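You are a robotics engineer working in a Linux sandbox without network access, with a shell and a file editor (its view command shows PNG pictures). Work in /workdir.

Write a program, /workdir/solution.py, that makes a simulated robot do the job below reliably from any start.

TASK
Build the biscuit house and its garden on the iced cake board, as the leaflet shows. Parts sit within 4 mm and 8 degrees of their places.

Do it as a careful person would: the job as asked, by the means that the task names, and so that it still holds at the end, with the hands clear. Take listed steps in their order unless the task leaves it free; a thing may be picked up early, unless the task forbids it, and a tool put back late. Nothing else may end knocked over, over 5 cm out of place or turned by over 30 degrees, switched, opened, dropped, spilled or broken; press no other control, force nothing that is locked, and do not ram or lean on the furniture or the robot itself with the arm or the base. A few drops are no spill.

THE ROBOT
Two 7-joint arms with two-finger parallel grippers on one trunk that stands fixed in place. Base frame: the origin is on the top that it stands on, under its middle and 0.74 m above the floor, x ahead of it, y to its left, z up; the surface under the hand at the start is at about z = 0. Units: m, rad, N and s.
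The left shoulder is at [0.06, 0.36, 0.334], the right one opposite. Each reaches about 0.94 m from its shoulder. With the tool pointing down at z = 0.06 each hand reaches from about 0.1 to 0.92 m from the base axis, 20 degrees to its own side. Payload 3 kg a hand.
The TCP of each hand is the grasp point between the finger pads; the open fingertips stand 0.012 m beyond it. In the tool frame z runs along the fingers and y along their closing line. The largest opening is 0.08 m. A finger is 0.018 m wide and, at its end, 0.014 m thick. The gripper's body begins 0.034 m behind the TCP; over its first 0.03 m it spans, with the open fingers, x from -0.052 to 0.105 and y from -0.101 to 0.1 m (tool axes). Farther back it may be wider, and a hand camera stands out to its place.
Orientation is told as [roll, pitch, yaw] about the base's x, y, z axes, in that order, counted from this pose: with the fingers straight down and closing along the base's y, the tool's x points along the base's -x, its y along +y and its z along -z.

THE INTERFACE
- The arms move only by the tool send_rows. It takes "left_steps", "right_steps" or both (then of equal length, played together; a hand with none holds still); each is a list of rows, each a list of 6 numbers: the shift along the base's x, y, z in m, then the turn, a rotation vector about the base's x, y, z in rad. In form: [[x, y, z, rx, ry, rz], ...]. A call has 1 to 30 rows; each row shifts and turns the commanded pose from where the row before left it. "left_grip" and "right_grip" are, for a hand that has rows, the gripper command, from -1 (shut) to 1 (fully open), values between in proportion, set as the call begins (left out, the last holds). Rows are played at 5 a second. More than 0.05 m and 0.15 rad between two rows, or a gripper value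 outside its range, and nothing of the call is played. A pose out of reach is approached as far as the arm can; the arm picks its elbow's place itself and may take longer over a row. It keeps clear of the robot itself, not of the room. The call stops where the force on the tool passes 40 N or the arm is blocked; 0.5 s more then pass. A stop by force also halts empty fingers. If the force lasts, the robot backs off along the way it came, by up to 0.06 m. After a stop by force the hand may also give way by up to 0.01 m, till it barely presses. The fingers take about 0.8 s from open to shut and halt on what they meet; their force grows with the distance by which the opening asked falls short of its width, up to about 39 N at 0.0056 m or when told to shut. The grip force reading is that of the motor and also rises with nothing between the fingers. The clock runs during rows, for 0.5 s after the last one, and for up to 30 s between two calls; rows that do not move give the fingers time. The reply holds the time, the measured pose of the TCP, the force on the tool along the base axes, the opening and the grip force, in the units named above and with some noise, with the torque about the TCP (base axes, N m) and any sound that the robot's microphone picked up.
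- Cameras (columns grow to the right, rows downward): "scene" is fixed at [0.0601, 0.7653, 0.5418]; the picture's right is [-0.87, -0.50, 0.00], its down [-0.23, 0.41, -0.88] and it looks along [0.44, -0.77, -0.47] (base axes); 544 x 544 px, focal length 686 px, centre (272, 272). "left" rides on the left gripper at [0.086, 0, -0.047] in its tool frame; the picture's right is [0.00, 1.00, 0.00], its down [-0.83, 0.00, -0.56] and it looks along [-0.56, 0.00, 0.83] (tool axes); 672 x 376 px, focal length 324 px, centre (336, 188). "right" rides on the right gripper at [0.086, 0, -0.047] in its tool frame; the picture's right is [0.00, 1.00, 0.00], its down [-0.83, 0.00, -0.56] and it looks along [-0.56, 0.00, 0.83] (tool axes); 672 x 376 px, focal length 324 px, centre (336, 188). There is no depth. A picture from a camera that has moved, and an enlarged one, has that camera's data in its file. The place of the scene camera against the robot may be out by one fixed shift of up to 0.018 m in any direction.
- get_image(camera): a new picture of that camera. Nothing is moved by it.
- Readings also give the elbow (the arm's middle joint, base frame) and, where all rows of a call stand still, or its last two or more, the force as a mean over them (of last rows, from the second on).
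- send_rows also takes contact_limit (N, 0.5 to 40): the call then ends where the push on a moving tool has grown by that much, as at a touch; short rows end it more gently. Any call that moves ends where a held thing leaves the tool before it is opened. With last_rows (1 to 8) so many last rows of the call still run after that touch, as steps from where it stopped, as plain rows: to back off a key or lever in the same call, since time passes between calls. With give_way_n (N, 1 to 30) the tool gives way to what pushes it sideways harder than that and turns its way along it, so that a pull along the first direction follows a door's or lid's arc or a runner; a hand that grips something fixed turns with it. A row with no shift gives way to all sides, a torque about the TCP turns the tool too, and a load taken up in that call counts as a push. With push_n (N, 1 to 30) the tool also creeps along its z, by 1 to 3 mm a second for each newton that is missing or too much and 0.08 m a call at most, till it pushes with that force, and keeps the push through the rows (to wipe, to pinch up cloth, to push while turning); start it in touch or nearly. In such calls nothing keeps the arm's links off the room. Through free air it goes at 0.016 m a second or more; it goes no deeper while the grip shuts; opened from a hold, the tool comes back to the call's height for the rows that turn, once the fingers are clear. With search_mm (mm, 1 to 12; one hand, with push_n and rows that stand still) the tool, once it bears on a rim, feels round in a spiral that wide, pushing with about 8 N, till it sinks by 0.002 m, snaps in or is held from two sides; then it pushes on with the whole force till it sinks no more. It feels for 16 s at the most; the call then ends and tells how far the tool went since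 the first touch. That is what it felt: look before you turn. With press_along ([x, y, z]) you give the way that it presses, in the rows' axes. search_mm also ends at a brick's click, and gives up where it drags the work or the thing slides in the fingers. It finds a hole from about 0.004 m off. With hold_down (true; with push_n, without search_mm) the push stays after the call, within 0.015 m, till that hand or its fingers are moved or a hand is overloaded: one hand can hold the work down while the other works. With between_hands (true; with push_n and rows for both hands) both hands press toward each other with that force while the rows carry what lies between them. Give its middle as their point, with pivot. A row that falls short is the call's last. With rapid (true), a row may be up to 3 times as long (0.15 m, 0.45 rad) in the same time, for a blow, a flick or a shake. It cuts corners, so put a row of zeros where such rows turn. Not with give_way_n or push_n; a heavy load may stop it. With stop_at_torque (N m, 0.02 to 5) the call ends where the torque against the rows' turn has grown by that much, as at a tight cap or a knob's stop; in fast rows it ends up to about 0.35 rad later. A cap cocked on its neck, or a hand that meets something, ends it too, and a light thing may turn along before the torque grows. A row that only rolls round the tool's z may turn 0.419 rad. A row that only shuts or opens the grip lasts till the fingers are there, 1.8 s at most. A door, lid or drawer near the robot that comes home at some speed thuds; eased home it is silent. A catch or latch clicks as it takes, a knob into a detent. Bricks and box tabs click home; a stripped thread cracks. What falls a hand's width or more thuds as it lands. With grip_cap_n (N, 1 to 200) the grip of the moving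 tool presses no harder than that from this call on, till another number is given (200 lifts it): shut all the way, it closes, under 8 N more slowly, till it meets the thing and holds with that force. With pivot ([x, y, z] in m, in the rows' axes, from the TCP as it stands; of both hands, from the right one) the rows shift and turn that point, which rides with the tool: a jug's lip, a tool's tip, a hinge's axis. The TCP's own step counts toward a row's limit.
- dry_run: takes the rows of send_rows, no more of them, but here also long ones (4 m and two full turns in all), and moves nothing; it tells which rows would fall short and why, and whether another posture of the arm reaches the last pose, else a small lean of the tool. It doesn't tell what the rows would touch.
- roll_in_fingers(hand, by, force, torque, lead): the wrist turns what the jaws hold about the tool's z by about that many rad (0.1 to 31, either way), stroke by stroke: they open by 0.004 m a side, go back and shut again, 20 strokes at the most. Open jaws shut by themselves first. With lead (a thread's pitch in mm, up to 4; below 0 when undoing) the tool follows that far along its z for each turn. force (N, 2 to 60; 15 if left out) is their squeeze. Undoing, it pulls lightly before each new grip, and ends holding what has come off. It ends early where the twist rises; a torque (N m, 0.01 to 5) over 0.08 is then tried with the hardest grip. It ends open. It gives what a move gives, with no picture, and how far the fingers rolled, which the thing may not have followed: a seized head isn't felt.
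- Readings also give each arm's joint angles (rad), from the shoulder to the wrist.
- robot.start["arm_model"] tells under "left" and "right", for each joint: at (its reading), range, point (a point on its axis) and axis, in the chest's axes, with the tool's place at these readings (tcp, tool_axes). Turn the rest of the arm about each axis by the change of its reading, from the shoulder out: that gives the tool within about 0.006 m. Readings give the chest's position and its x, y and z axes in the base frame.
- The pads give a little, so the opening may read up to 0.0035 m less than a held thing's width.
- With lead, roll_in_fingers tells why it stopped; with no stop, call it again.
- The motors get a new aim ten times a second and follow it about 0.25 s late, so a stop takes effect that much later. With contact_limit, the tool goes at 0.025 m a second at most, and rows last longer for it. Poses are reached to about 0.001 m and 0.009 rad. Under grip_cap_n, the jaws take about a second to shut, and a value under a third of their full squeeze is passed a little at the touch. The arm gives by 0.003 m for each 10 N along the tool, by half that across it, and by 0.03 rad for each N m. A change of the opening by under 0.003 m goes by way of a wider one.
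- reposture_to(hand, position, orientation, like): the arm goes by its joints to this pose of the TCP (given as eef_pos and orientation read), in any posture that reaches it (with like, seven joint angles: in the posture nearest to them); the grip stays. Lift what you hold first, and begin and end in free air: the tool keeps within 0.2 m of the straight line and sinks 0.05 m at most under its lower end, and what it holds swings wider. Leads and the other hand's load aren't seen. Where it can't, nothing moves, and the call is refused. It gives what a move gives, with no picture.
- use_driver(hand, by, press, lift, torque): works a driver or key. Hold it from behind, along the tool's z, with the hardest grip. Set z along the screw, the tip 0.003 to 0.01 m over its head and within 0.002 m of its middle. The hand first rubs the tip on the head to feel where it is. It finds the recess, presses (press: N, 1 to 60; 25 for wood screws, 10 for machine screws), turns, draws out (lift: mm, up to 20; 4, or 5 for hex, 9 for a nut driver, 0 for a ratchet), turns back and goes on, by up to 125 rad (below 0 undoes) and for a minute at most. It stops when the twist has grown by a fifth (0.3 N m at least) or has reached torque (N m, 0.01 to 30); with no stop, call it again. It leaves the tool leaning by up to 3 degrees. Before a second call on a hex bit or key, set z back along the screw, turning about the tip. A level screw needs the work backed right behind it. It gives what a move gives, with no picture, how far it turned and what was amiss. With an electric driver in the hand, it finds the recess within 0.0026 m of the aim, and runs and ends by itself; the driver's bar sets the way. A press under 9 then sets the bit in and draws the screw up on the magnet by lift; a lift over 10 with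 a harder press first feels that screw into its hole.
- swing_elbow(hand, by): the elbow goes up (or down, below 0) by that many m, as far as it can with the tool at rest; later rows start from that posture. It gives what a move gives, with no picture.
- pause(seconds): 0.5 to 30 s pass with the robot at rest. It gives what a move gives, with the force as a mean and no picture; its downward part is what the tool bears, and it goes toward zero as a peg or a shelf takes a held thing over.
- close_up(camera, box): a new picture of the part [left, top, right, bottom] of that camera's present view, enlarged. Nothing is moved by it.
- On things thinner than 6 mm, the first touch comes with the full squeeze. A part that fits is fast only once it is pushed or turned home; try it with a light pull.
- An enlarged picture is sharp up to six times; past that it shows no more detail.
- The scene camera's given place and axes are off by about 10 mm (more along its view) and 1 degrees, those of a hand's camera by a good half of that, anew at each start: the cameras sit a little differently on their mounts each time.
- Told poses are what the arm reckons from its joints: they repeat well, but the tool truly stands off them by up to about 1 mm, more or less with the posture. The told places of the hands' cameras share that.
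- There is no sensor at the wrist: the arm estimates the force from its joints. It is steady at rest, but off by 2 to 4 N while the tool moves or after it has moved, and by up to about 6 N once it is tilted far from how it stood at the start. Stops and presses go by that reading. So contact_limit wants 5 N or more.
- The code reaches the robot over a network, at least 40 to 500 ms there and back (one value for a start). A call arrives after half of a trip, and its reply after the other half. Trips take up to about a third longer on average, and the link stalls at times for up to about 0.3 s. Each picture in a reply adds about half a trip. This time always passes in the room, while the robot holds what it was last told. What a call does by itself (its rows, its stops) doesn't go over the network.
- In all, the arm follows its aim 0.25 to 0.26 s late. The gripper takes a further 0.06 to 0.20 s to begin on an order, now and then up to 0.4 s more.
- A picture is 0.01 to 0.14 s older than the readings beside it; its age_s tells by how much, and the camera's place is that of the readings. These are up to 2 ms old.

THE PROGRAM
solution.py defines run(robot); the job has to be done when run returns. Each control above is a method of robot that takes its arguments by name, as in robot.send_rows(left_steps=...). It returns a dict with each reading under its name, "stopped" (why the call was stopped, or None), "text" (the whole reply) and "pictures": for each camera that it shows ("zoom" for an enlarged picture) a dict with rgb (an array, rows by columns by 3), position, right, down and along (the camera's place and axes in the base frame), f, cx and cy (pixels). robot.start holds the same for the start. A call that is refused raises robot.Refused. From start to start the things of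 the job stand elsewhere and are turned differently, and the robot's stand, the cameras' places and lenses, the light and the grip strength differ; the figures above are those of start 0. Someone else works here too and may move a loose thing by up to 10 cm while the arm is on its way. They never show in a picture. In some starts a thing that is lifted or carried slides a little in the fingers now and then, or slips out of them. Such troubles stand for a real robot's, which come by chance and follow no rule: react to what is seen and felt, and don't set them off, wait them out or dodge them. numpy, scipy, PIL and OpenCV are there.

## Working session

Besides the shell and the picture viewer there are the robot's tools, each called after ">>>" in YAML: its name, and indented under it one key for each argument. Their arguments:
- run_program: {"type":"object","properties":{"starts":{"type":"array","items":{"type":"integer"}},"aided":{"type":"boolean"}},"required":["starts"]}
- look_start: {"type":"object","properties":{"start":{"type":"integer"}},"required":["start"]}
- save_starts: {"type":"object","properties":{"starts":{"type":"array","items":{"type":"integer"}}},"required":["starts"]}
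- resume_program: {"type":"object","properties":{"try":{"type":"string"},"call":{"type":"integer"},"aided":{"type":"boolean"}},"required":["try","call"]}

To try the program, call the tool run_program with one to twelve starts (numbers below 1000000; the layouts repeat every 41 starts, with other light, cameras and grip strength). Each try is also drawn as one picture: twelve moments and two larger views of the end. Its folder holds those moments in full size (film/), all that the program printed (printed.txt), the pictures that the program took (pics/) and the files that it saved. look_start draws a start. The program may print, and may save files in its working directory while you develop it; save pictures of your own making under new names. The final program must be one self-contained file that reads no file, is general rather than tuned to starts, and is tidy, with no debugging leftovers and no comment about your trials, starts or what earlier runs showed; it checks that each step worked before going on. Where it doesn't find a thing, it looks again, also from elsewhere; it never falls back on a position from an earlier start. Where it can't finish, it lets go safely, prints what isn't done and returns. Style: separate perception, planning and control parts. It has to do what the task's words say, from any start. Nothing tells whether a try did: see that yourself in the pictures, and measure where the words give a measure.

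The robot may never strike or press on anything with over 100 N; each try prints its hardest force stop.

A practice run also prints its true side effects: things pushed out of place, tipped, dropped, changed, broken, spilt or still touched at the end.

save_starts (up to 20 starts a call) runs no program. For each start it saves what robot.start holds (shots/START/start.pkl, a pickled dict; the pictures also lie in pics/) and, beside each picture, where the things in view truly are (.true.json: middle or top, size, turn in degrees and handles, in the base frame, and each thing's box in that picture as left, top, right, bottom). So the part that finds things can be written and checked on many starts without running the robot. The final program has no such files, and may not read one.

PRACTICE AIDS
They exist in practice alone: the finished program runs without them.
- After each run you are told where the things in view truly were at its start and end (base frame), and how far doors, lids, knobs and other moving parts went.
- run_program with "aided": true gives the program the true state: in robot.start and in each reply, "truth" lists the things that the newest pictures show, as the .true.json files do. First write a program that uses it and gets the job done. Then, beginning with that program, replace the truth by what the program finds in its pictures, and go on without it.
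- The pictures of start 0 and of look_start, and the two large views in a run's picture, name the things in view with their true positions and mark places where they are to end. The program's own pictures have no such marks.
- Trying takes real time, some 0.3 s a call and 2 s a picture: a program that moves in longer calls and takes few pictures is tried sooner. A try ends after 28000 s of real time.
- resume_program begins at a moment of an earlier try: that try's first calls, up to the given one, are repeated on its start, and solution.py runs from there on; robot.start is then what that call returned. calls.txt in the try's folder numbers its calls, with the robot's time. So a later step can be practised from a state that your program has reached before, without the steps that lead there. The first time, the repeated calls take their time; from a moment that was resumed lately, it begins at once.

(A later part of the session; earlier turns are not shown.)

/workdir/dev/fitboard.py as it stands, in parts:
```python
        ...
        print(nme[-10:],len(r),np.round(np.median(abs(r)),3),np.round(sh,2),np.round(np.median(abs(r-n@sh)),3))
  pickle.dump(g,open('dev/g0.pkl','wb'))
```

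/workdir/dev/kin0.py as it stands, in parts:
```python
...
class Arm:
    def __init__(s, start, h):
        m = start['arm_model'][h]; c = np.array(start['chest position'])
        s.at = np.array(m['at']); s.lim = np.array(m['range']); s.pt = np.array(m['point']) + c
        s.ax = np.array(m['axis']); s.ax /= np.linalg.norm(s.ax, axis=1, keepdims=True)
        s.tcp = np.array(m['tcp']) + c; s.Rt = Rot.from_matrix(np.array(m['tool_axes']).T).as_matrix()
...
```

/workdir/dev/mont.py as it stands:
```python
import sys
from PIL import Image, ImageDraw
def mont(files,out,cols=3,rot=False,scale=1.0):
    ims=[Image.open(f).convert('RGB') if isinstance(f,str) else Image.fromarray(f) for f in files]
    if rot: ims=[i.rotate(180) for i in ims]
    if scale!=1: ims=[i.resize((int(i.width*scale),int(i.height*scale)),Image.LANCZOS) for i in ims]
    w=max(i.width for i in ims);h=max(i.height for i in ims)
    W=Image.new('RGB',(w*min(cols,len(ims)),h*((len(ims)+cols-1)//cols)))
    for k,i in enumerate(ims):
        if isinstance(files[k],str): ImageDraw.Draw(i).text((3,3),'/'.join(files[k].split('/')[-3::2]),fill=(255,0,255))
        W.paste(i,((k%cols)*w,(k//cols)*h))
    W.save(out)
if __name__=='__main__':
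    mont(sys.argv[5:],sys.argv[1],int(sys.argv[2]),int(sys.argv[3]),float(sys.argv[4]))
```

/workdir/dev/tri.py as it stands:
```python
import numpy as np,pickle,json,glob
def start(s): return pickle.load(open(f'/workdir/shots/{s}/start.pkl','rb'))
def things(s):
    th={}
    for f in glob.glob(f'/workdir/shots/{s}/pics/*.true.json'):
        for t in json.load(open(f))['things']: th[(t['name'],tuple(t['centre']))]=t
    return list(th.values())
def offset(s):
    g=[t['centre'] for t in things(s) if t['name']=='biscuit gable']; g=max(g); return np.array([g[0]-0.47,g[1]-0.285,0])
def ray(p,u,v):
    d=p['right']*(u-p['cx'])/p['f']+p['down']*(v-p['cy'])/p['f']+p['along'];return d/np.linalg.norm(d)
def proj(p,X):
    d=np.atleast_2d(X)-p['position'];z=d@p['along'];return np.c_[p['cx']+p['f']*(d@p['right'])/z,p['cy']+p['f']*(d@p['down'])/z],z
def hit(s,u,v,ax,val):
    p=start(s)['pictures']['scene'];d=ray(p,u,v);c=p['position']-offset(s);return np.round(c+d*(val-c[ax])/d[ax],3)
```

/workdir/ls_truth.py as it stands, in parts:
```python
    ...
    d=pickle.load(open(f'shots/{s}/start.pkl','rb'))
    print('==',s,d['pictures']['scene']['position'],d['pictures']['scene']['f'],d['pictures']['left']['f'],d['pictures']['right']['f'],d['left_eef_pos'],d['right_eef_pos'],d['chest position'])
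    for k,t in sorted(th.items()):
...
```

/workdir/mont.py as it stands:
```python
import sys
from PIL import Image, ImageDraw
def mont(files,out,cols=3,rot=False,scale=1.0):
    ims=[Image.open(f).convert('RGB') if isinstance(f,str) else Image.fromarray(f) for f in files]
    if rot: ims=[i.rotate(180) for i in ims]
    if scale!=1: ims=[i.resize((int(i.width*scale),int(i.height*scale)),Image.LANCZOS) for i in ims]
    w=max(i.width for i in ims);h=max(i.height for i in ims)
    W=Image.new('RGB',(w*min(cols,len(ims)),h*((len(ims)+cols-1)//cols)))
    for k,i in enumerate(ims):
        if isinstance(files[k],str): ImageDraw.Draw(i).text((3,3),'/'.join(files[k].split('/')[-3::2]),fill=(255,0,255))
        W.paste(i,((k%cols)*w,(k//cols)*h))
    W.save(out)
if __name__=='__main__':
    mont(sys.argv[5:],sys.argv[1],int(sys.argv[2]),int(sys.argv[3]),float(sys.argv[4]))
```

View /tmp/a.png

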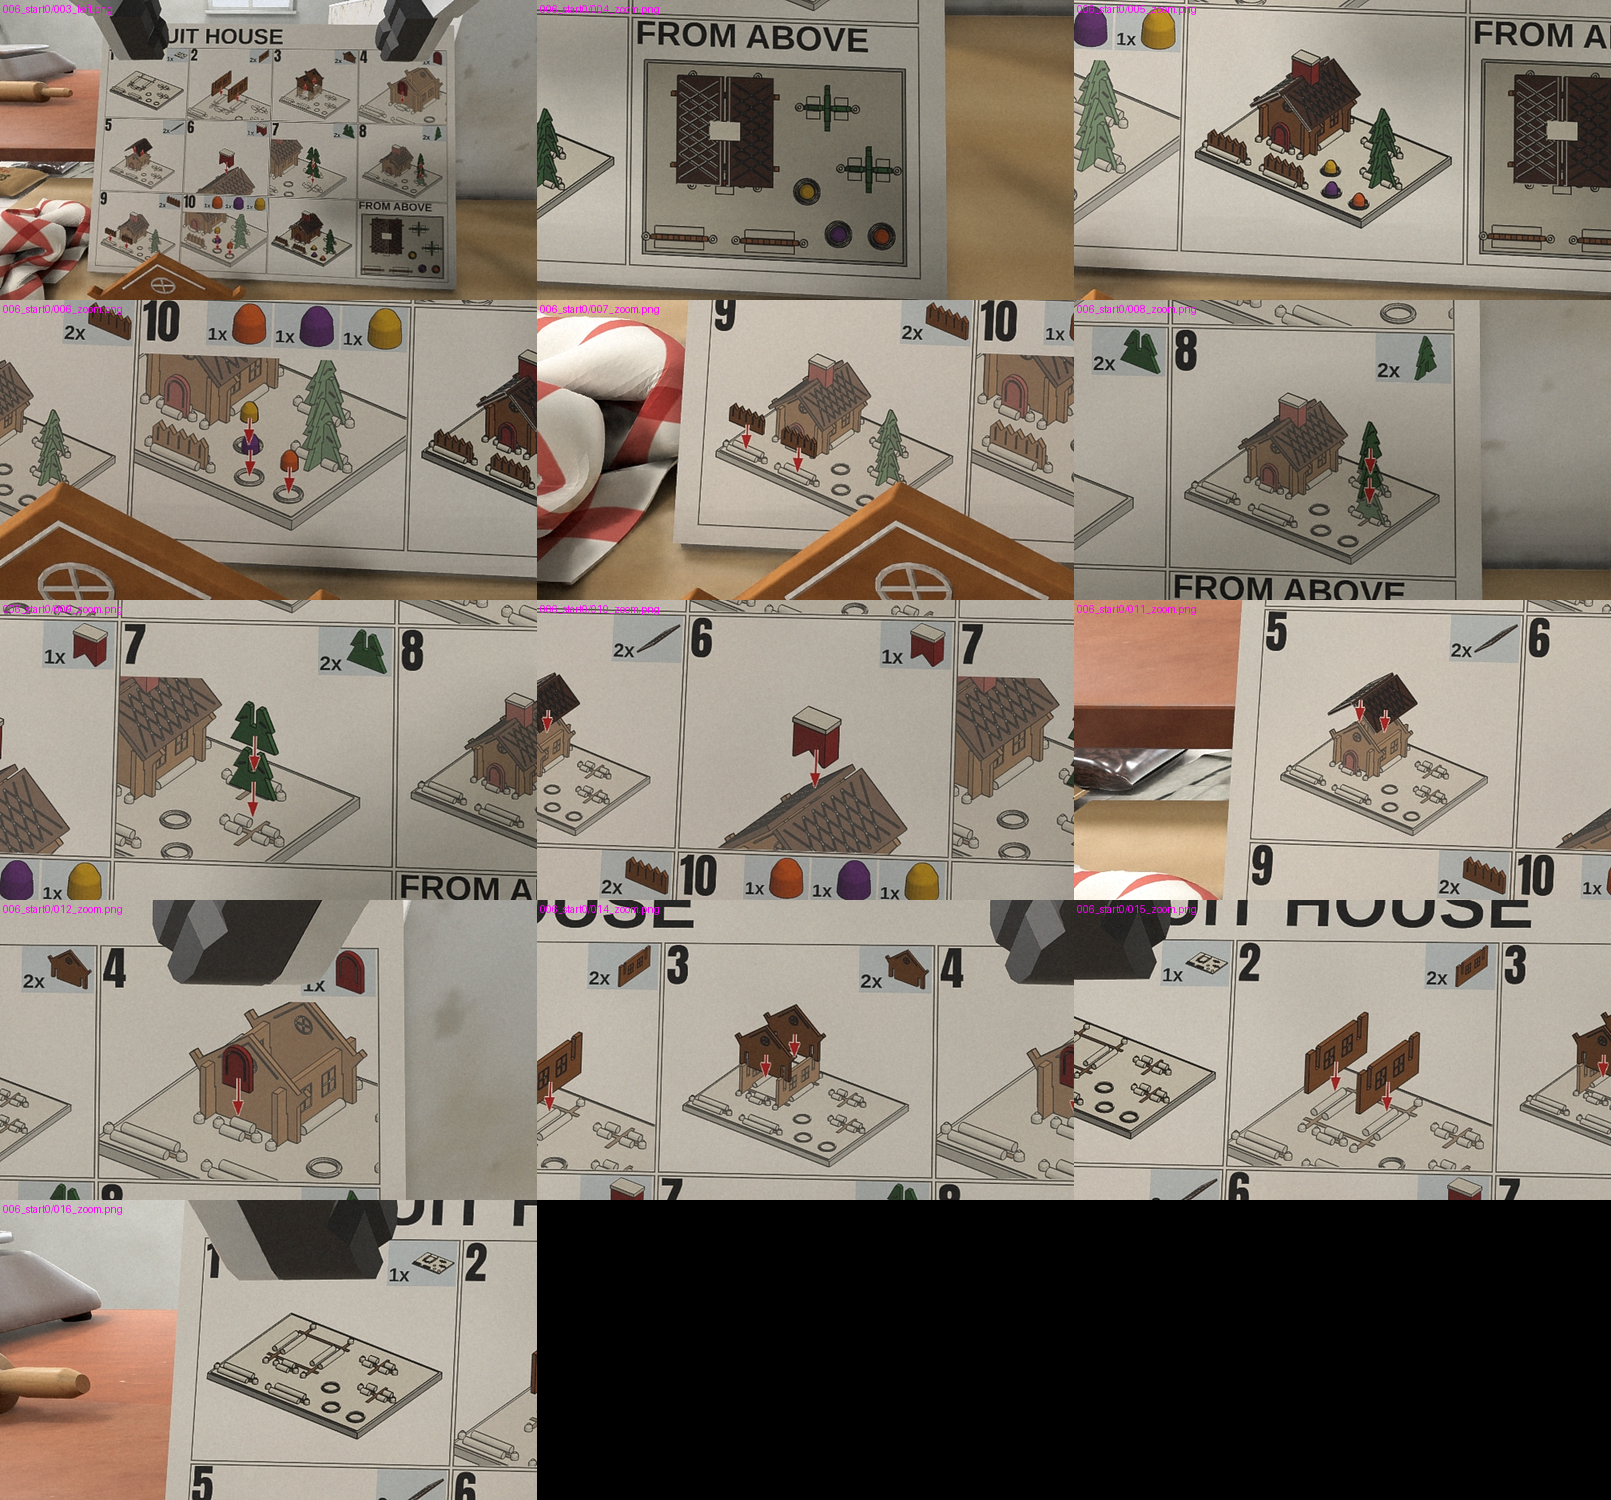

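```bash
cd /workdir && cat > /tmp/r.py <<'E'
import sys; sys.path.insert(0,'/workdir/dev')
from fitboard import *
g=pickle.load(open('dev/g0.pkl','rb')); print({k:round(float(v)*1e3,2) for k,v in g.items()})
c,s=np.cos(g['yaw']),np.sin(g['yaw']);R=np.array([[c,-s],[s,c]])
o=np.array([g['hx']-0.035,g['hy']-0.060])
def rect(p,x0,x1,y0,y1,z=0,k=8):
    xs=np.arange(x1,x0,-1/k);ys=np.arange(y1,y0,-1/k)
    G=np.stack(np.meshgrid(xs,ys,indexing='ij'),-1).reshape(-1,2)*1e-3+o
    G=(G-[0.355,0])@R.T+[0.355,0]
    u=proj(p,g,np.c_[G,np.full(len(G),g['z']+z*1e-3)]).reshape(len(xs),len(ys),2).astype('f4')
    im=cv2.remap(p['rgb'],u,None,cv2.INTER_CUBIC)
    for x in range(x0,x1):
        if x%10==0: cv2.line(im,(0,int((x1-x)*k)),(12,int((x1-x)*k)),(255,0,0));cv2.putText(im,str(x),(14,int((x1-x)*k)+4),0,.4,(255,0,0))
        for y in range(y0,y1):
            if x%5==0 and y%5==0 and x>x0 and y>y0: im[int((x1-x)*k)-1:int((x1-x)*k)+1,int((y1-y)*k)-1:int((y1-y)*k)+1]=(0,0,255)
    for y in range(y0,y1):
        if y%10==0: cv2.putText(im,str(y),(int((y1-y)*k)-8,12),0,.4,(255,0,0))
    return im
from PIL import Image
P={n.split('/')[-1][:-4]:p for n,p in zip(names,pics)}
a=rect(P['top0'],-125,-20,-10,170);b=rect(P['top1'],-125,-20,-165,15)
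Image.fromarray(np.vstack([a,b])).save('/tmp/a.png')
from tri import *
for s in range(41):
    d=start(s);print(s,offset(s).round(3),d['left_eef_pos'],d['right_eef_pos'],d['left_orientation'],d['chest position'],[ (t['centre']-offset(s),t['yaw']) for t in things(s) if 'leaflet' in t['name']])
E
python /tmp/r.py
```

```text
{'rx': -8.87, 'ry': -0.02, 'rz': -4.86, 'tx': 1.01, 'ty': -0.69, 'tz': 0.46, 'fs': 3.88, 'k1': -1.96, 'z': 22.31, 'yaw': 2.1, 'hx': 390.48, 'hy': 54.88, 'ws': 39.84, 'gs': 43.83, 'gl': 53.88, 'wl': -4984363264.37, 't1x': 423.34, 't1y': -69.6, 't2x': 350.58, 't2y': -119.4, 'tl': 27.98, 'w': 2.9, 'bias': -125.66}
0 [0. 0. 0.] [0.5626, 0.0333, 0.3021] [0.3668, -0.3177, 0.3505] [0.0, 0.002, 0.002] [-0.0001, 0.0001, 0.334] [(array([0.622, 0.198, 0.133]), -93.0)]
1 [0. 0. 0.] [0.5537, 0.0832, 0.2581] [0.4223, -0.3332, 0.3353] [0.0, 0.0, 0.0] [-0.0001, -0.0002, 0.3341] []
2 [0. 0. 0.] [0.5915, 0.1233, 0.3339] [0.4898, -0.3298, 0.3006] [0.0, 0.0, -0.002] [-0.0, -0.0001, 0.334] []
3 [0. 0. 0.] [0.5452, 0.0802, 0.2696] [0.4588, -0.3082, 0.3056] [0.0, 0.0, 0.0] [0.0001, -0.0, 0.334] []
4 [0. 0. 0.] [0.5601, 0.0675, 0.2733] [0.4885, -0.3301, 0.2909] [0.0, 0.0, 0.0] [-0.0001, 0.0001, 0.334] []
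5 [-0.05 -0.1   0.  ] [0.5368, -0.1052, 0.3276] [0.5732, -0.3598, 0.2416] [0.0, 0.0, 0.0] [-0.0, -0.0, 0.3339] []
6 [ 0.   -0.05  0.  ] [0.5172, 0.0202, 0.2601] [0.4139, -0.3767, 0.2789] [0.0, 0.0, 0.002] [-0.0, -0.0, 0.3342] [(array([0.62 , 0.185, 0.133]), -90.0)]
7 [0. 0. 0.] [0.5733, 0.1207, 0.2953] [0.3875, -0.2923, 0.3269] [0.0, 0.0, 0.002] [-0.0002, -0.0, 0.334] []
8 [0. 0. 0.] [0.565, 0.0427, 0.3038] [0.4689, -0.3177, 0.3266] [-0.002, -0.002, -0.002] [-0.0, 0.0, 0.3339] []
9 [ 0.  -0.1  0. ] [0.5966, -0.1051, 0.2486] [0.3043, -0.4698, 0.3578] [-0.002, 0.0, 0.0] [-0.0001, -0.0002, 0.334] []
10 [0. 0. 0.] [0.6325, 0.2546, 0.3525] [0.6143, -0.2964, 0.3339] [0.0, 0.0, 0.0] [-0.0001, -0.0001, 0.3342] []
11 [ 0.  -0.2  0. ] [0.4848, -0.0197, 0.3448] [0.3404, -0.4821, 0.3581] [0.0, 0.0, 0.0] [-0.0001, 0.0, 0.334] []
12 [0. 0. 0.] [0.529, 0.0748, 0.3483] [0.5031, -0.3288, 0.2484] [0.0, 0.0, 0.002] [0.0, 0.0002, 0.334] []
13 [ 0.  -0.1  0. ] [0.5542, -0.0796, 0.3271] [0.3967, -0.3949, 0.3061] [0.0, 0.0, 0.0] [-0.0001, -0.0001, 0.334] [(array([0.62 , 0.185, 0.133]), -90.0)]
14 [0. 0. 0.] [0.5547, 0.071, 0.3422] [0.3497, -0.3366, 0.2881] [0.0, 0.0, 0.0] [0.0, -0.0002, 0.3339] []
15 [0. 0. 0.] [0.5275, 0.1867, 0.2599] [0.4642, -0.3126, 0.3003] [0.0, 0.0, 0.0] [-0.0001, 0.0, 0.3338] []
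16 [ 0.  -0.1  0. ] [0.5188, -0.0359, 0.3344] [0.3375, -0.3485, 0.3504] [0.0, 0.0, 0.005] [-0.0, 0.0, 0.3343] []
17 [ 0.  -0.2  0. ] [0.5549, -0.0736, 0.3466] [0.331, -0.4503, 0.3578] [0.0, 0.0, 0.0] [-0.0002, -0.0, 0.3342] []
18 [0. 0. 0.] [0.6231, 0.1103, 0.3034] [0.3845, -0.2965, 0.3397] [0.0, 0.0, 0.0] [0.0, -0.0001, 0.3338] [(array([0.62 , 0.185, 0.133]), -90.0)]
19 [ 0.  -0.2  0. ] [0.5537, -0.083, 0.2817] [0.5729, -0.36, 0.2807] [0.0, -0.001, 0.002] [0.0002, -0.0001, 0.3339] []
20 [0. 0. 0.] [0.6673, 0.0351, 0.3437] [0.3623, -0.3227, 0.2629] [0.002, -0.002, 0.0] [-0.0001, -0.0, 0.334] []
21 [ 0.  -0.2  0. ] [0.5554, -0.0665, 0.2883] [0.2892, -0.4338, 0.358] [0.0, 0.0, 0.0] [-0.0, -0.0001, 0.3341] []
22 [0. 0. 0.] [0.6003, 0.1624, 0.2707] [0.5911, -0.3048, 0.3484] [0.005, -0.002, -0.005] [-0.0, -0.0001, 0.3341] []
23 [0. 0. 0.] [0.5865, 0.2384, 0.2668] [0.4705, -0.3037, 0.3346] [0.0, -0.002, 0.0] [0.0001, 0.0, 0.3338] []
24 [ 0.  -0.2  0. ] [0.5854, -0.0304, 0.3186] [0.3175, -0.4609, 0.3581] [0.0, 0.0, 0.002] [0.0, 0.0, 0.3338] [(array([0.62 , 0.185, 0.133]), -90.0)]
25 [0. 0. 0.] [0.5716, 0.0423, 0.3308] [0.4663, -0.3096, 0.3172] [0.0, 0.0, 0.0] [0.0, -0.0, 0.3341] []
26 [0. 0. 0.] [0.6126, 0.1177, 0.295] [0.4698, -0.3041, 0.2959] [0.0, 0.0, 0.0] [-0.0, 0.0, 0.3341] []
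27 [ 0.   -0.05  0.  ] [0.6808, 0.1335, 0.3426] [0.4647, -0.3223, 0.2537] [0.0, 0.0, 0.0] [-0.0001, 0.0, 0.3342] []
28 [ 0.  -0.2  0. ] [0.4847, -0.02, 0.253] [0.3771, -0.4639, 0.3066] [0.0, 0.0, 0.002] [-0.0001, 0.0001, 0.3341] []
29 [0. 0. 0.] [0.5529, 0.0868, 0.348] [0.4593, -0.3154, 0.2948] [0.0, 0.0, 0.0] [-0.0001, -0.0001, 0.334] []
30 [ 0.  -0.1  0. ] [0.5791, -0.0049, 0.3391] [0.3566, -0.4322, 0.3142] [0.0, 0.0, 0.0] [-0.0, -0.0001, 0.3338] []
31 [ 0.  -0.1  0. ] [0.5796, -0.1136, 0.345] [0.3355, -0.3503, 0.3443] [0.0, 0.0, 0.0] [0.0001, 0.0, 0.3341] []
32 [0. 0. 0.] [0.5687, 0.1461, 0.3113] [0.5307, -0.2603, 0.346] [0.0, 0.0, 0.0] [-0.0002, 0.0002, 0.3341] []
33 [ 0.  -0.1  0. ] [0.561, 0.0286, 0.3222] [0.3642, -0.405, 0.2591] [0.0, 0.0, 0.0] [-0.0001, 0.0002, 0.334] []
34 [ 0.  -0.2  0. ] [0.5547, -0.0738, 0.267] [0.3315, -0.4959, 0.2523] [0.002, 0.0, 0.002] [-0.0001, -0.0001, 0.334] [(array([0.62 , 0.185, 0.133]), -90.0)]
35 [0. 0. 0.] [0.5562, 0.0637, 0.2774] [0.3779, -0.3039, 0.3201] [0.0, 0.0, -0.002] [-0.0, -0.0, 0.3338] []
36 [0. 0. 0.] [0.6399, 0.1778, 0.3051] [0.3688, -0.3154, 0.3008] [0.002, 0.0, 0.002] [0.0, 0.0, 0.334] []
37 [0. 0. 0.] [0.6488, 0.1401, 0.3111] [0.4907, -0.3067, 0.2857] [-0.002, 0.002, 0.0] [0.0, 0.0002, 0.3341] []
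38 [0. 0. 0.] [0.6308, 0.0405, 0.2681] [0.4677, -0.3076, 0.2837] [0.0, 0.0, 0.002] [0.0001, -0.0001, 0.3341] []
39 [0. 0. 0.] [0.6524, 0.0312, 0.3496] [0.3713, -0.3129, 0.3404] [0.0, 0.0, 0.002] [-0.0001, -0.0, 0.334] []
40 [0. 0. 0.] [0.5468, 0.0085, 0.2856] [0.3409, -0.3451, 0.339] [0.0, 0.0, 0.0] [-0.0001, 0.0, 0.3341] []
```

View /tmp/a.png

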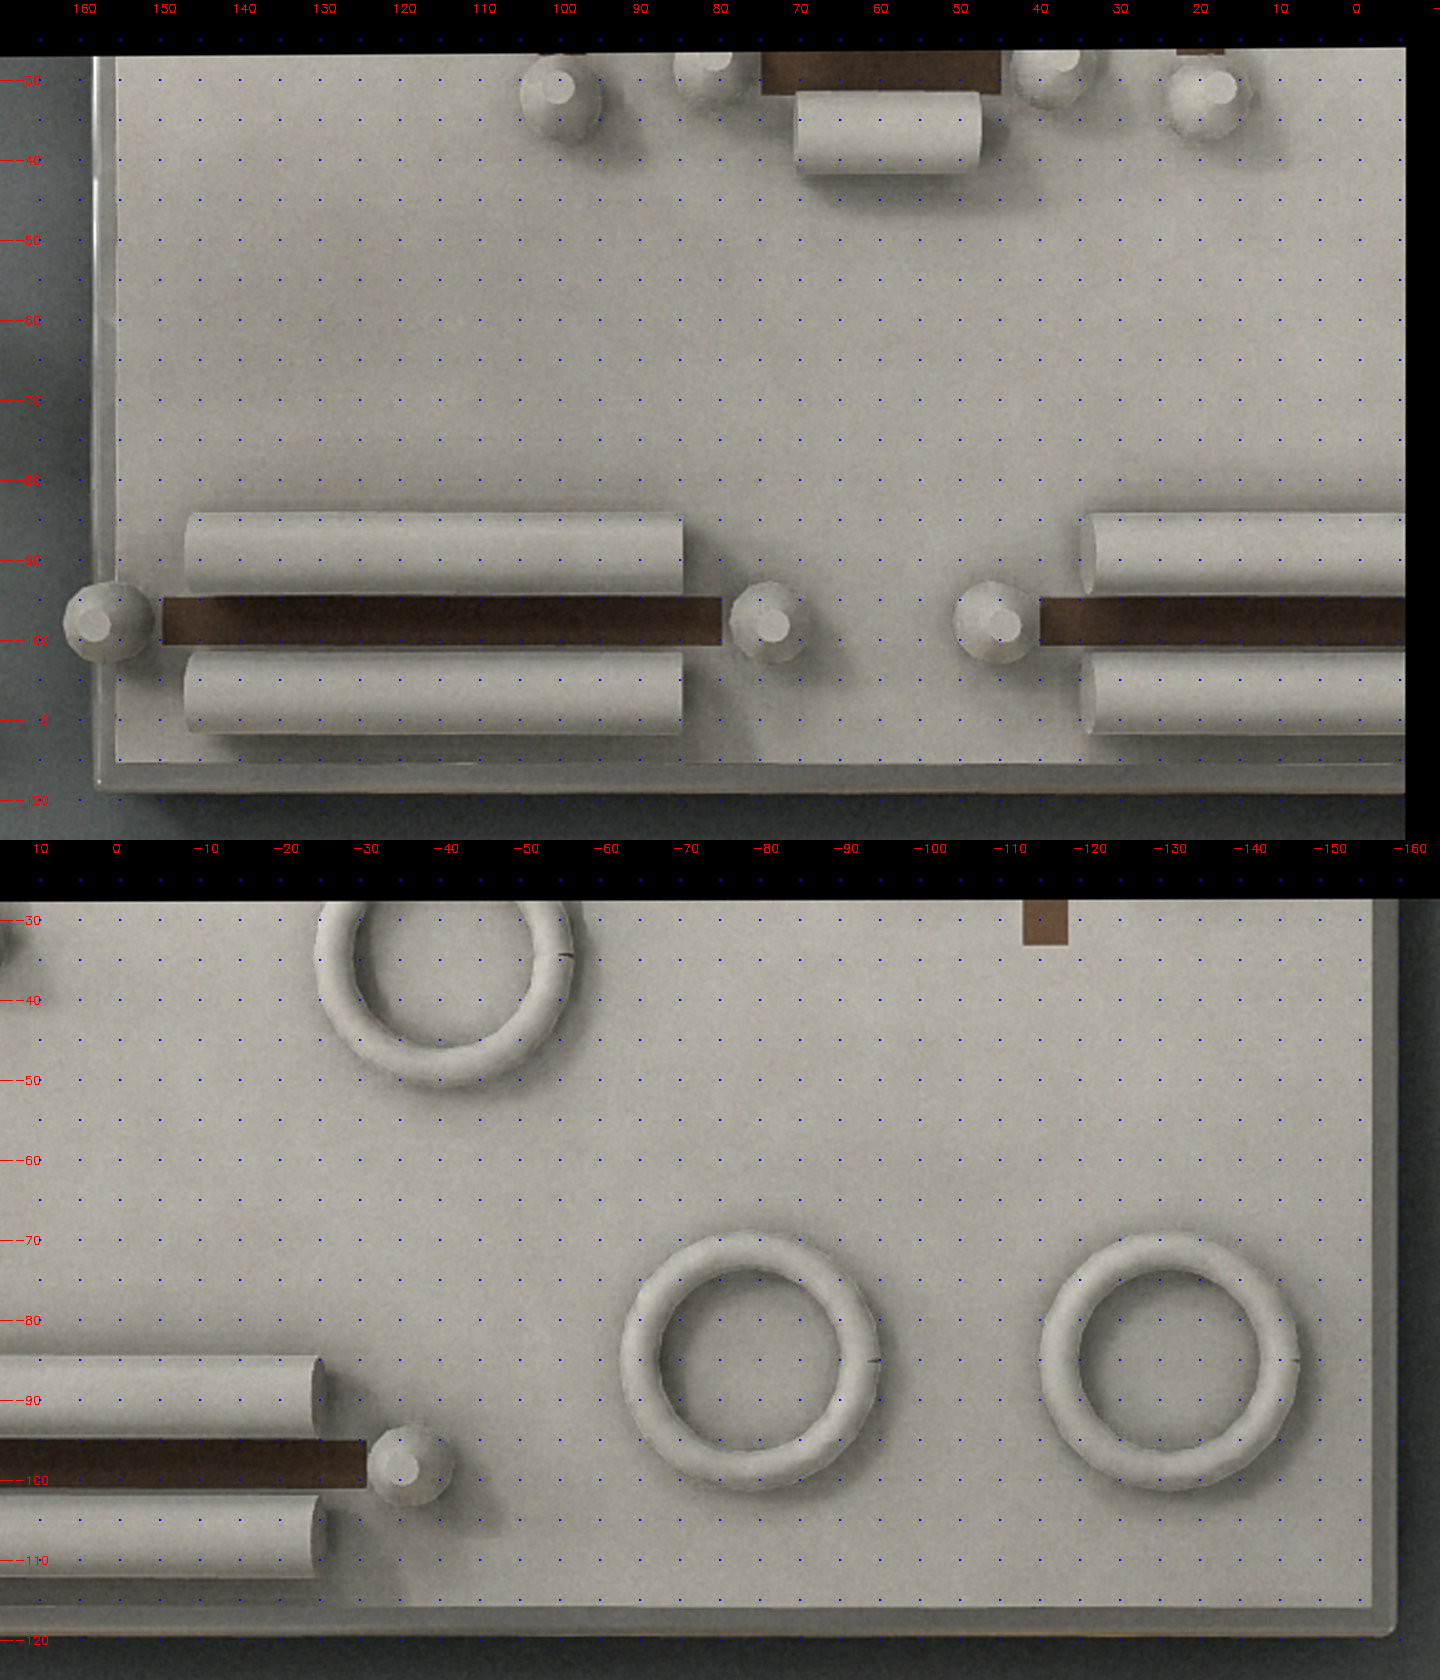

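```bash
cd /workdir && cat > src/00_head.py <<'E'
"""Builds the biscuit house and its garden on the iced cake board, in the leaflet's order.

The file has five parts: shapes, known sizes (the kit, the room and the robot), perception (where
things are), planning (how to take, carry and set them down) and control (moving and checking).
Poses are 4 x 4 matrices; lengths are in metres unless a name or a comment says mm.
"""
import heapq
import itertools
from dataclasses import dataclass, field
from functools import cached_property

import cv2
import numpy as np
from scipy.ndimage import gaussian_filter1d, maximum_filter1d, minimum_filter1d
from scipy.optimize import least_squares
from scipy.spatial import cKDTree
from scipy.spatial.transform import Rotation

MM = 0.001
DEGREE = np.pi / 180
HANDS = ("left", "right")
OTHER = {"left": "right", "right": "left"}
X, Y, Z = np.eye(3)
RANDOM = np.random.default_rng(0)


class Setback(Exception):
    """A step did not work; the caller looks again and tries anew."""


# ======================================================================================
# Shapes
# ======================================================================================

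GRAIN = 3 * MM  # spacing of the points that stand for a surface


def turn(rotvec):
    return Rotation.from_rotvec(rotvec).as_matrix()


def turn_vector(matrix):
    return Rotation.from_matrix(matrix).as_rotvec()


def pose(place=(0, 0, 0), axes=np.eye(3)):
    result = np.eye(4)
    result[:3, :3], result[:3, 3] = axes, place
    return result


def spot(x, y, z=0, yaw=0):
    """A pose from mm and degrees."""
    return pose(np.array([x, y, z]) * MM, turn(Z * yaw * DEGREE))


def inverse(frame):
    return pose(-frame[:3, :3].T @ frame[:3, 3], frame[:3, :3].T)


def apply(frame, points):
    return points @ frame[:3, :3].T + frame[:3, 3]


def about(point, rotvec):
    """The motion that turns space about a point."""
    axes = turn(rotvec)
    return pose(point - axes @ point, axes)


def shifted(frame, by):
    return pose(by) @ frame


def difference(start, end):
    """The shift and the rotation vector that lead from one pose to another."""
    return np.r_[end[:3, 3] - start[:3, 3], turn_vector(end[:3, :3] @ start[:3, :3].T)]


def length(vectors):
    return np.sqrt(np.einsum("...i,...i", vectors, vectors))


def unit(vectors):
    return vectors / np.maximum(length(vectors), 1e-12)[..., None]


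def angle(first, second):
    return np.arccos(np.clip(unit(first) @ unit(second), -1, 1))


def balls(points, radius):
    """Rows of centre and radius."""
    return np.c_[points, np.broadcast_to(radius, len(points))]


def along_lines(starts, ends, spacing):
    """Evenly spread points on line segments, and the segments' directions at them."""
    counts = np.maximum(1, np.round(length(ends - starts) / spacing)).astype(int)
    line = np.repeat(np.arange(len(counts)), counts)
    share = (np.arange(len(line)) - (np.cumsum(counts) - counts)[line] + 0.5) / counts[line]
    return starts[line] + share[:, None] * (ends - starts)[line], unit(ends - starts)[line]


class Solid:
    """A closed mesh; its faces run anticlockwise as seen from outside."""

    def __init__(self, vertices, faces):
        self.vertices, self.faces = vertices, [np.array(face) for face in faces]
        self.normals = unit(np.array([np.cross(vertices[f], vertices[np.roll(f, -1)]).sum(0) for f in self.faces]))
        self.anchors = vertices[[face[0] for face in faces]]
        owner = {(a, b): k for k, face in enumerate(self.faces) for a, b in zip(face, np.roll(face, -1))}
        self.edges = np.array([(a, b, k, owner[b, a]) for (a, b), k in owner.items()])
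        self.middle = (vertices.max(0) + vertices.min(0)) / 2
        self.half = np.ptp(vertices, axis=0) / 2

    @cached_property
    def skin(self):
        """Points all over the surface."""
        a, b = self.edges[self.edges[:, 0] < self.edges[:, 1], :2].T
        points = [self.vertices, along_lines(self.vertices[a], self.vertices[b], GRAIN)[0]]
        for face, normal in zip(self.faces, self.normals):
            corners = self.vertices[face]
            first = unit(corners[1] - corners[0])
            axes = np.array([first, np.cross(normal, first)])
            flat = ((corners - corners[0]) @ axes.T / GRAIN).astype(np.float32)
            grid = itertools.product(*(np.arange(low, high).tolist() for low, high in zip(flat.min(0), flat.max(0))))
            inner = [point for point in grid if cv2.pointPolygonTest(flat, point, True) > 0.3]
            points.append(corners[0] + np.reshape(inner, (-1, 2)) @ axes * GRAIN)
        return np.vstack(points)

    def outline(self, eye):
        """Points on the silhouette as seen from eye, and the direction out of it at each."""
        facing = ((eye - self.anchors) * self.normals).sum(1) > 0
        a, b = self.edges[facing[self.edges[:, 2]] & ~facing[self.edges[:, 3]], :2].T
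        points, tangents = along_lines(self.vertices[a], self.vertices[b], 2 * MM)
        return points, unit(np.cross(tangents, eye - points))


def prism(outline, thickness):
    """An anticlockwise outline in the x-z plane (mm), drawn out along y."""
    n = len(outline)
    vertices = np.vstack([np.insert(np.array(outline, float), 1, side * thickness / 2, 1) for side in (-1, 1)])
    rim = [[k, k + n, (k + 1) % n + n, (k + 1) % n] for k in range(n)]
    return Solid(vertices * MM, [list(range(n)), list(range(2 * n - 1, n - 1, -1))] + rim)


def plate(right_half, thickness=6):
    """A prism that is the same on both sides of x = 0, from its right half read upwards."""
    return prism(right_half + [(-x, z) for x, z in right_half[::-1] if x], thickness)


def lathe(profile, sides):
    """A profile of (radius, height) pairs in mm, turned about z."""
    angles = np.arange(sides) * 2 * np.pi / sides
    vertices = np.array([(r * np.cos(a), r * np.sin(a), z) for r, z in profile for a in angles])
    index = np.arange(len(vertices)).reshape(-1, sides)
    bands = [[low[k - 1], low[k], high[k], high[k - 1]] for low, high in zip(index, index[1:]) for k in range(sides)]
    return Solid(vertices * MM, [index[0, ::-1], index[-1]] + bands)


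class Boxes:
    """Boxes along the axes of one frame, each given by its x, y and z limits in mm."""

    def __init__(self, limits, frame=np.eye(4)):
        self.limits = np.sort(np.array(limits, float), axis=2) * MM
        self.middle, self.half = self.limits.mean(2), np.ptp(self.limits, axis=2) / 2
        self.frame = frame

    def distance(self, points):
        """From each point to the nearest box, negative inside."""
        out = np.abs(apply(inverse(self.frame), points)[..., None, :] - self.middle) - self.half
        return (length(np.maximum(out, 0)) + np.minimum(out.max(-1), 0)).min(-1)

    def skin(self, spacing=GRAIN):
        """Points all over the boxes' faces."""
        points = []
        for middle, half in zip(self.middle, self.half):
            grid = np.stack(np.meshgrid(*(np.linspace(-1, 1, 2 + int(2 * h / spacing)) for h in half)), -1)
            points.append(middle + half * grid[np.abs(grid).max(-1) == 1])
        return apply(self.frame, np.vstack(points))


E
cat > src/10_kit.py <<'E'
# ======================================================================================
# Known sizes: the kit and the leaflet
# ======================================================================================

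HALF_TURNS = (spot(0, 0), spot(0, 0, yaw=180))


@dataclass
class Pinch:
    """Where the pads may meet a part (mm), the line they close along, and how poor a choice it is."""
    point: tuple
    cost: float = 0
    closing: tuple = (0, 1, 0)
    width: float = 6
    shallow: tuple = (0,)  # how far the pads' middles may stay short of the point


@dataclass(eq=False)
class Kind:
    """A sort of part. Its origin is the middle of its foot, x runs along it and z up."""
    name: str
    colour: str
    solid: Solid
    sinks: float  # mm that it goes down between its neighbours
    pinches: list
    twins: tuple = HALF_TURNS  # the motions that leave it looking the same
    rests: tuple = ((0, 0), (90, 0))  # turns about x and y, in degrees, in which it comes to rest
    squeeze: float = 15
    trim: Solid = None  # a white piece on it
    is_plate: bool = True
    is_round: bool = False

    @cached_property
    def skin(self):
        return np.vstack([solid.skin for solid in (self.solid, self.trim) if solid])

    @cached_property
    def radius(self):
        return length(self.skin - self.solid.middle).max()

    @cached_property
    def probes(self):
        """A few points spread evenly over the coloured surface."""
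        skin = self.solid.skin
        chosen, gap = [], length(skin - self.solid.middle) + 1
        for _ in range(64):
            chosen.append(skin[gap.argmax()])
            gap = np.minimum(gap, length(skin - chosen[-1]))
        return np.array(chosen)

    def middle(self, frame):
        return apply(frame, self.solid.middle)

    def like(self, frame, model):
        """The same pose, described so that its axes come nearest to those of model."""
        if self.is_round:
            swing = frame[:3, :3].T @ model[:3, :3]
            return frame @ pose(axes=turn(Z * np.arctan2(swing[1, 0] - swing[0, 1], swing[0, 0] + swing[1, 1])))
        return max((frame @ twin for twin in self.twins), key=lambda same: (same[:3, :3] * model[:3, :3]).sum())

    def offset(self, frame, goal):
        """How far the part's middle is from that in the goal pose, and by what angle it is turned."""
        return length(self.middle(frame) - self.middle(goal)), length(difference(self.like(frame, goal), goal)[3:])


WALL = Kind("wall", "biscuit",
            plate([(62, 0), (62, 58), (50, 58), (48, 56), (48, 28.5), (40, 28.5), (40, 56), (38, 58)]), 11,
            [Pinch((0, 0, 46)), Pinch((25, 0, 46), 1)])
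GABLE = Kind("gable", "biscuit",
             plate([(34, 0), (36, 2), (36, 29.5), (44, 29.5), (44, 2), (46, 0), (54, 0), (54, 40), (66, 56.2),
                    (61.4, 60), (55.7, 53.3), (0, 100)]), 58,
             [Pinch((0, 0, 81)), Pinch((22, 0, 66), 1)])
ROOF = Kind("roof", "chocolate", plate([(67, 0), (67, 70)]), 12,
            [Pinch((0, 0, 58)), Pinch((61, 0, 45), 1, shallow=(0, 3)), Pinch((61, 0, 35), 1, shallow=(0, 3))],
            twins=HALF_TURNS + tuple(twin @ about(35 * MM * Z, np.pi * Y) for twin in HALF_TURNS))
DOOR = Kind("door", "red", plate([(15, 0), (15, 30), (13.9, 35.7), (10.6, 40.6), (5.7, 43.9), (0, 45)]), 11,
            [Pinch((0, 0, 25), 0, (1, 0, 0), 30), Pinch((0, 0, 33))])
SHORT_TREE = Kind("short tree half", "green",
                  plate([(28, 0), (16.2, 24), (23, 24), (11.3, 48), (6, 48), (4, 46), (4, 23.5)]), 11,
                  [Pinch((0, 0, 28)), Pinch((0, 0, 36), 0.5)])
TALL_TREE = Kind("tall tree half", "green",
                 plate([(4, 24.5), (4, 2), (6, 0), (28, 0), (16.2, 24), (23, 24), (11, 48), (16, 48), (0, 75)]), 48,
                 [Pinch((0, 0, 60), shallow=(0, 3, 5))])
FENCE = Kind("fence", "biscuit", plate([(35, 0), (35, 26.4), (28, 34), (21, 26.4), (14, 34), (7, 26.4), (0, 34)]), 11,
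             [Pinch((0, 0, 22), shallow=(0, 3, 5)), Pinch((26, 0, 23), 0.7, shallow=(0, 3, 5))])
CHIMNEY = Kind("chimney", "red", plate([(0, 14.2), (17, 0), (17, 38)], 20), 16,
               [Pinch((0, 0, 26), 0, (1, 0, 0), 34), Pinch((0, 0, 26), 0.3, (0, 1, 0), 20)],
               rests=((0, 0), (90, 0), (0, 90), (180, 0)), squeeze=12, trim=plate([(19, 38), (19, 42)], 24),
               is_plate=False)
ORANGE, PURPLE, YELLOW = (
    Kind(colour + " gumdrop", colour, lathe([(9.5, 0), (8.6, 9), (7, 15), (4, 19)], 24), 6,
         [Pinch((0, 0, 10), width=18, shallow=(2, 6))], twins=tuple(spot(0, 0, yaw=yaw) for yaw in range(0, 360, 15)),
         rests=((0, 0), (96, 0), (122, 0), (180, 0)), squeeze=5, is_plate=False, is_round=True)
    for colour in ("orange", "purple", "yellow"))

HOUSE = spot(35, 60)
PITCH = 40 * DEGREE
EAVE = HOUSE @ spot(0, 0, 100) @ pose(axes=turn(X * (np.pi / 2 - PITCH))) @ spot(0, 3, -72.3)
TREES = ((68, -65), (-5, -115))

# The leaflet's steps: which kind goes where, from the middle of the board's top.
LEAFLET = [
    [(WALL, HOUSE @ spot(0, y)) for y in (-40, 40)],
    [(GABLE, HOUSE @ spot(x, 0, yaw=90)) for x in (44, -44)],
    [(DOOR, HOUSE @ spot(-64, 0, yaw=90))],
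    [(ROOF, HOUSE @ twin @ inverse(HOUSE) @ EAVE) for twin in HALF_TURNS],
    [(CHIMNEY, HOUSE @ spot(0, 0, 93.6, 90))],
    [(SHORT_TREE, spot(x, y, yaw=90)) for x, y in TREES],
    [(TALL_TREE, spot(x, y)) for x, y in TREES],
    [(FENCE, spot(-98, y, yaw=90)) for y in (115, 5)],
    [(ORANGE, spot(-85, -130)), (PURPLE, spot(-85, -78)), (YELLOW, spot(-35, -40))],
]
PLACES = [place for step in LEAFLET for place in step]
RAILS = {WALL: [(-32, 32)], DOOR: [(-11, 11)], FENCE: [(-31, 31)], SHORT_TREE: [(-26, -9), (9, 26)]}


def piped_icing():
    """Points on the rails, end stops and rings that are piped on the board."""
    stop = lathe([(5, 0), (4.6, 6), (2, 11)], 10).skin
    ring = lathe([(16, 2), (15, 4), (13.5, 4.6), (12, 4), (11, 2)], 32).vertices
    bead = [(8.7 + 5 * np.cos(a), 5 + 5 * np.sin(a)) for a in np.arange(12) * np.pi / 6]
    points = []
    for kind, frame in PLACES:
        if kind.is_round:
            points.append(apply(frame, ring))
        for side in (-1, 1) if kind in RAILS else ():
            points.append(apply(frame, stop + side * (kind.solid.half[0] + 6 * MM) * X))
            rail = [(x, side * y, z) for low, high in RAILS[kind]
                    for x in np.linspace(low, high, (high - low) // 3 + 1) for y, z in bead]
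            points.append(apply(frame, np.array(rail) * MM))
    return np.vstack(points)


class Marks:
    """The brown strips on the board that show where the biscuits stand."""
    middle = np.zeros(3)

    def __init__(self):
        corners = np.array([(-1, -1, 0), (1, -1, 0), (1, 1, 0), (-1, 1, 0)])
        feet = [(frame, np.abs(kind.solid.vertices[kind.solid.vertices[:, 2] == 0]).max(0))
                for kind, frame in PLACES if kind.is_plate and kind is not ROOF]
        self.strips = np.array([apply(frame, corners * half) for frame, half in feet])
        points, tangents = along_lines(self.strips.reshape(-1, 3), np.roll(self.strips, -1, 1).reshape(-1, 3), GRAIN)
        beside = points + 2 * MM * np.cross(tangents, Z)
        crossed = np.any([(np.abs(apply(inverse(frame), beside)) < half + MM).all(1) for frame, half in feet], 0)
        self.points, self.tangents = points[~crossed], tangents[~crossed]
        self.vertices = self.strips.reshape(-1, 3)

    def outline(self, eye):
        return self.points, unit(np.cross(self.tangents, eye - self.points))


MARKS = Marks()
ICING = piped_icing()

# The board, the tray and the table under it, and the zones round them to keep out of (mm, as in LEAFLET).
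SUPPORTS = [((-120, 120), (-160, 160), (-30, 0)),
            ((-145, 140), (-400, 410), (-30, -12)),
            ((-1000, 1000), (-1500, 1500), (-500, -22))]
FURNITURE = [((-1000, 1000), (-900, -655), (-30, 1500)),  # wall
             ((330, 900), (-700, -25), (-30, 305)),  # cabinet
             ((370, 900), (-700, -25), (300, 600)),  # what stands on it
             ((12, 335), (-700, -435), (330, 510)),  # shelf and what lies on it
             ((45, 80), (-700, -470), (220, 340)),  # its brackets
             ((265, 305), (-700, -470), (220, 340)),
             ((135, 310), (415, 600), (-30, 45))]  # towel
LEAFLET_STAND = spot(165, 195, -22) @ pose(axes=turn(Y * 27 * DEGREE))
LEAFLET_ZONE = [((-8, 60), (-225, 225), (0, 305))]
WORK_AREA = [((-330, 330), (-640, 520), (-25, 150))]


E
cat > src/20_robot.py <<'E'
# ======================================================================================
# Known sizes: the robot
# ======================================================================================

TOOL_DOWN = np.diag([-1.0, 1.0, -1.0])
CAMERA = pose((0.086, 0, -0.047), turn(-34.2 * DEGREE * Y) @ turn(np.pi / 2 * Z))
PAD = 3 * MM * Z  # the middle of the pads, from the TCP
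WIDEST = 0.08
EASY_POSTURE = np.array([0.3, 0, 0, 2.2, 0, 1.1, -0.4])
PARKED = np.array([-0.1, -1.05, 0, 2.72, 0, 0.95, -0.1])

# The hand behind its fingers, with a little to spare: body, flange, wrist, plug, camera, camera stalk.
PALM = [((-21, 21), (-105, 105), (-110, -32)), ((-35, 35), (-35, 35), (-110, -87)),
        ((-48, 48), (-92, 92), (-155, -105)), ((-55, -20), (-18, 18), (-83, -42)),
        ((73, 114), (-18, 18), (-87, -47)), ((20, 55), (-9, 9), (-102, -77)), ((55, 85), (-9, 9), (-93, -67))]
PALM_SKIN = Boxes(PALM).skin(12 * MM)
PALM_BALLS = np.array([(0, y, z, 28) for y in (-84, -56, -28, 0, 28, 56, 84) for z in (-54, -88)]
                      + [(0, y, -130, 48) for y in (-45, 0, 45)]
                      + [(-38, 0, -62, 26), (93, 0, -67, 24), (60, 0, -83, 16), (35, 0, -92, 16)]) * MM


def fingers(opening):
    """The limits of the boxes that make up both fingers, the two pads first."""
    steps = [(9, (0, 14.5), (-6, 10)), (7, (0, 14.5), (10, 12)), (9.7, (2.5, 20.5), (-14, -6)),
             (10.5, (6, 26.5), (-35, -14))]
    return [((-x, x), side * (np.array(ys) + opening / 2 / MM), zs) for x, ys, zs in steps for side in (-1, 1)]


def finger_balls(opening):
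    return np.array([(0, side * (opening / 2 / MM + y), z, 15) for side in (-1, 1) for y, z in ((7, 2), (16, -20))]) * MM


class Arm:
    """The kinematics and the rough bulk of one arm. Postures are rows of seven joint angles."""

    def __init__(self, start, hand):
        model = start["arm_model"][hand]
        chest = pose(start["chest position"], turn(turn_vector(np.transpose(start["chest axes"]))))
        self.hand, self.zero, self.range = hand, np.array(model["at"]), np.array(model["range"]).T
        self.points = apply(chest, np.array(model["point"]))
        self.axes = unit(np.array(model["axis"])) @ chest[:3, :3].T
        self.tool_at_zero = chest @ pose(model["tcp"], turn(turn_vector(np.transpose(model["tool_axes"]))))
        self.cross = np.array([np.cross(np.eye(3), axis) for axis in self.axes])
        self.links, self.bulk = self._bulk()

    def _bulk(self):
        """Balls that fill the links, and for each the last joint that moves it."""
        shoulder, _, upper, elbow, wrist = self.points[:5]
        forearm = self.axes[4] * np.sign(self.axes[4] @ (wrist - elbow))
        bulge = self.axes[5] * (-1 if self.hand == "left" else 1)
        rows = [(0, shoulder - drop * Z, r) for drop, r in ((0.3, 0.095), (0.23, 0.08), (0.16, 0.075), (0.09, 0.075))]
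        rows += [(1, shoulder + side * 0.065 * self.axes[1], 0.072) for side in (-1, 0, 1)]
        rows += [(1, shoulder + share * (upper - shoulder), 0.07) for share in (0.3, 0.5, 0.7, 0.9)]
        rows += [(2, elbow + side * 0.055 * self.axes[3], 0.066) for side in (-1, 1)]
        rows += [(4, wrist - back * forearm + out * bulge, r) for back, out, r in (
            (0.31, 0, 0.066), (0.24, 0, 0.064), (0.18, 0.04, 0.055), (0.12, 0.07, 0.05), (0.06, 0.08, 0.05),
            (0, 0.07, 0.062), (0, 0, 0.058))]
        rows += [(5, apply(self.tool_at_zero, -back * Z), 0.056) for back in (0.245, 0.19)]
        return np.array([row[0] for row in rows]), np.array([(*row[1], row[2]) for row in rows])

    def motions(self, postures):
        """For each posture and joint, how the link behind that joint has moved from the model's posture."""
        change = (np.atleast_2d(postures) - self.zero)[..., None, None]
        result = np.zeros(change.shape[:2] + (4, 4))
        result[..., :3, :3] = np.eye(3) + np.sin(change) * self.cross + (1 - np.cos(change)) * (self.cross @ self.cross)
        result[..., :3, 3] = self.points - (result[..., :3, :3] @ self.points[..., None])[..., 0]
        result[..., 3, 3] = 1
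        for joint in range(1, 7):
            result[:, joint] = result[:, joint - 1] @ result[:, joint]
        return result

    def tool(self, posture):
        return self.motions(posture)[0, 6] @ self.tool_at_zero

    def balls(self, postures, on_tool):
        """The balls of the links, and then those that ride on the tool, in each posture."""
        bulk = np.vstack([self.bulk, balls(apply(self.tool_at_zero, on_tool[:, :3]), on_tool[:, 3])])
        moved = self.motions(postures)[:, np.r_[self.links, np.full(len(on_tool), 6)]]
        result = (moved @ balls(bulk[:, :3], 1)[..., None])[..., 0]
        result[..., 3] = bulk[:, 3]
        return result

    def approach(self, postures, target, rounds=8, ease=0.0, margin=0.06):
        """Bend each posture as little as can be till its tool is at target; also tells which got there."""
        for count in range(rounds + 1):
            moved = self.motions(postures)
            tools = moved[:, 6] @ self.tool_at_zero
            miss = np.c_[target[:3, 3] - tools[:, :3, 3],
                         0.3 * turn_vector(target[:3, :3] @ tools[:, :3, :3].transpose(0, 2, 1))]
            if count == rounds:
                return postures, length(miss) < MM
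            axes = (moved[..., :3, :3] @ self.axes[..., None])[..., 0]
            points = (moved[..., :3, :3] @ self.points[..., None])[..., 0] + moved[..., :3, 3]
            rates = np.concatenate([np.cross(axes, tools[:, None, :3, 3] - points), 0.3 * axes], 2)
            pull = -ease * self._strain(postures)[1] * (count < rounds - 4)
            miss -= (pull[:, None] @ rates)[:, 0]
            damped = rates.transpose(0, 2, 1) @ rates + 1e-4 * np.eye(6)
            step = pull + (rates @ np.linalg.solve(damped, miss[..., None]))[..., 0]
            step /= np.maximum(1, np.abs(step).max(1, keepdims=True) / (0.5 if ease else 0.15))
            postures = np.clip(postures + step, self.range[0] + margin, self.range[1] - margin)

    def _strain(self, postures):
        """How awkward each posture is, and the gradient of that."""
        weights = np.array([0.1, 0.1, 0.3, 0.1, 0.2, 0.1, 0.03])
        over = postures - np.clip(postures, self.range[0] + 0.35, self.range[1] - 0.35)
        off = postures - EASY_POSTURE
        return (weights * off ** 2 + 4 * over ** 2).sum(-1), 2 * weights * off + 8 * over

    def strain(self, postures):
        return self._strain(postures)[0]

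    def postures(self, target):
        """Postures that put the tool at target, the easiest first."""
        seeds = EASY_POSTURE + RANDOM.normal(size=(24, 7)) * [0.8, 0.5, 0.8, 0.3, 0.9, 0.6, 1.6]
        found, good = self.approach(np.clip(seeds, *self.range), target, 26, ease=0.2, margin=0.14)
        return found[good][np.argsort(self.strain(found[good]))]


E
cat > src/30_see.py <<'E'
# ======================================================================================
# Perception
# ======================================================================================

# For each colour, the hue (degrees) and the saturation at which it begins, is full, fades and ends.
TINTS = {
    "biscuit": ((17, 21, 31, 35), (0.42, 0.54, 1, 2)),
    "chocolate": ((-8, 2, 21, 25), (0.2, 0.3, 0.72, 0.85)),
    "red": ((-20, -10, 9, 14), (0.48, 0.6, 1, 2)),
    "green": ((80, 100, 150, 165), (0.18, 0.3, 1, 2)),
    "yellow": ((36, 41, 56, 64), (0.58, 0.7, 1, 2)),
    "orange": ((10, 15, 28, 33), (0.66, 0.78, 1, 2)),
    "purple": ((-115, -100, -60, -40), (0.22, 0.36, 1, 2)),
    "mark": ((0, 10, 34, 44), (0.12, 0.24, 1, 2)),
}


@dataclass(eq=False)
class Part:
    kind: Kind
    pose: np.ndarray
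    racked: bool = False


@dataclass
class Lens:
    """What is learnt about a hand camera: how it truly sits on its mount, and its colour cast."""
    mount: np.ndarray = field(default_factory=lambda: np.eye(4))
    gains: np.ndarray = field(default_factory=lambda: np.ones(3))


class World:
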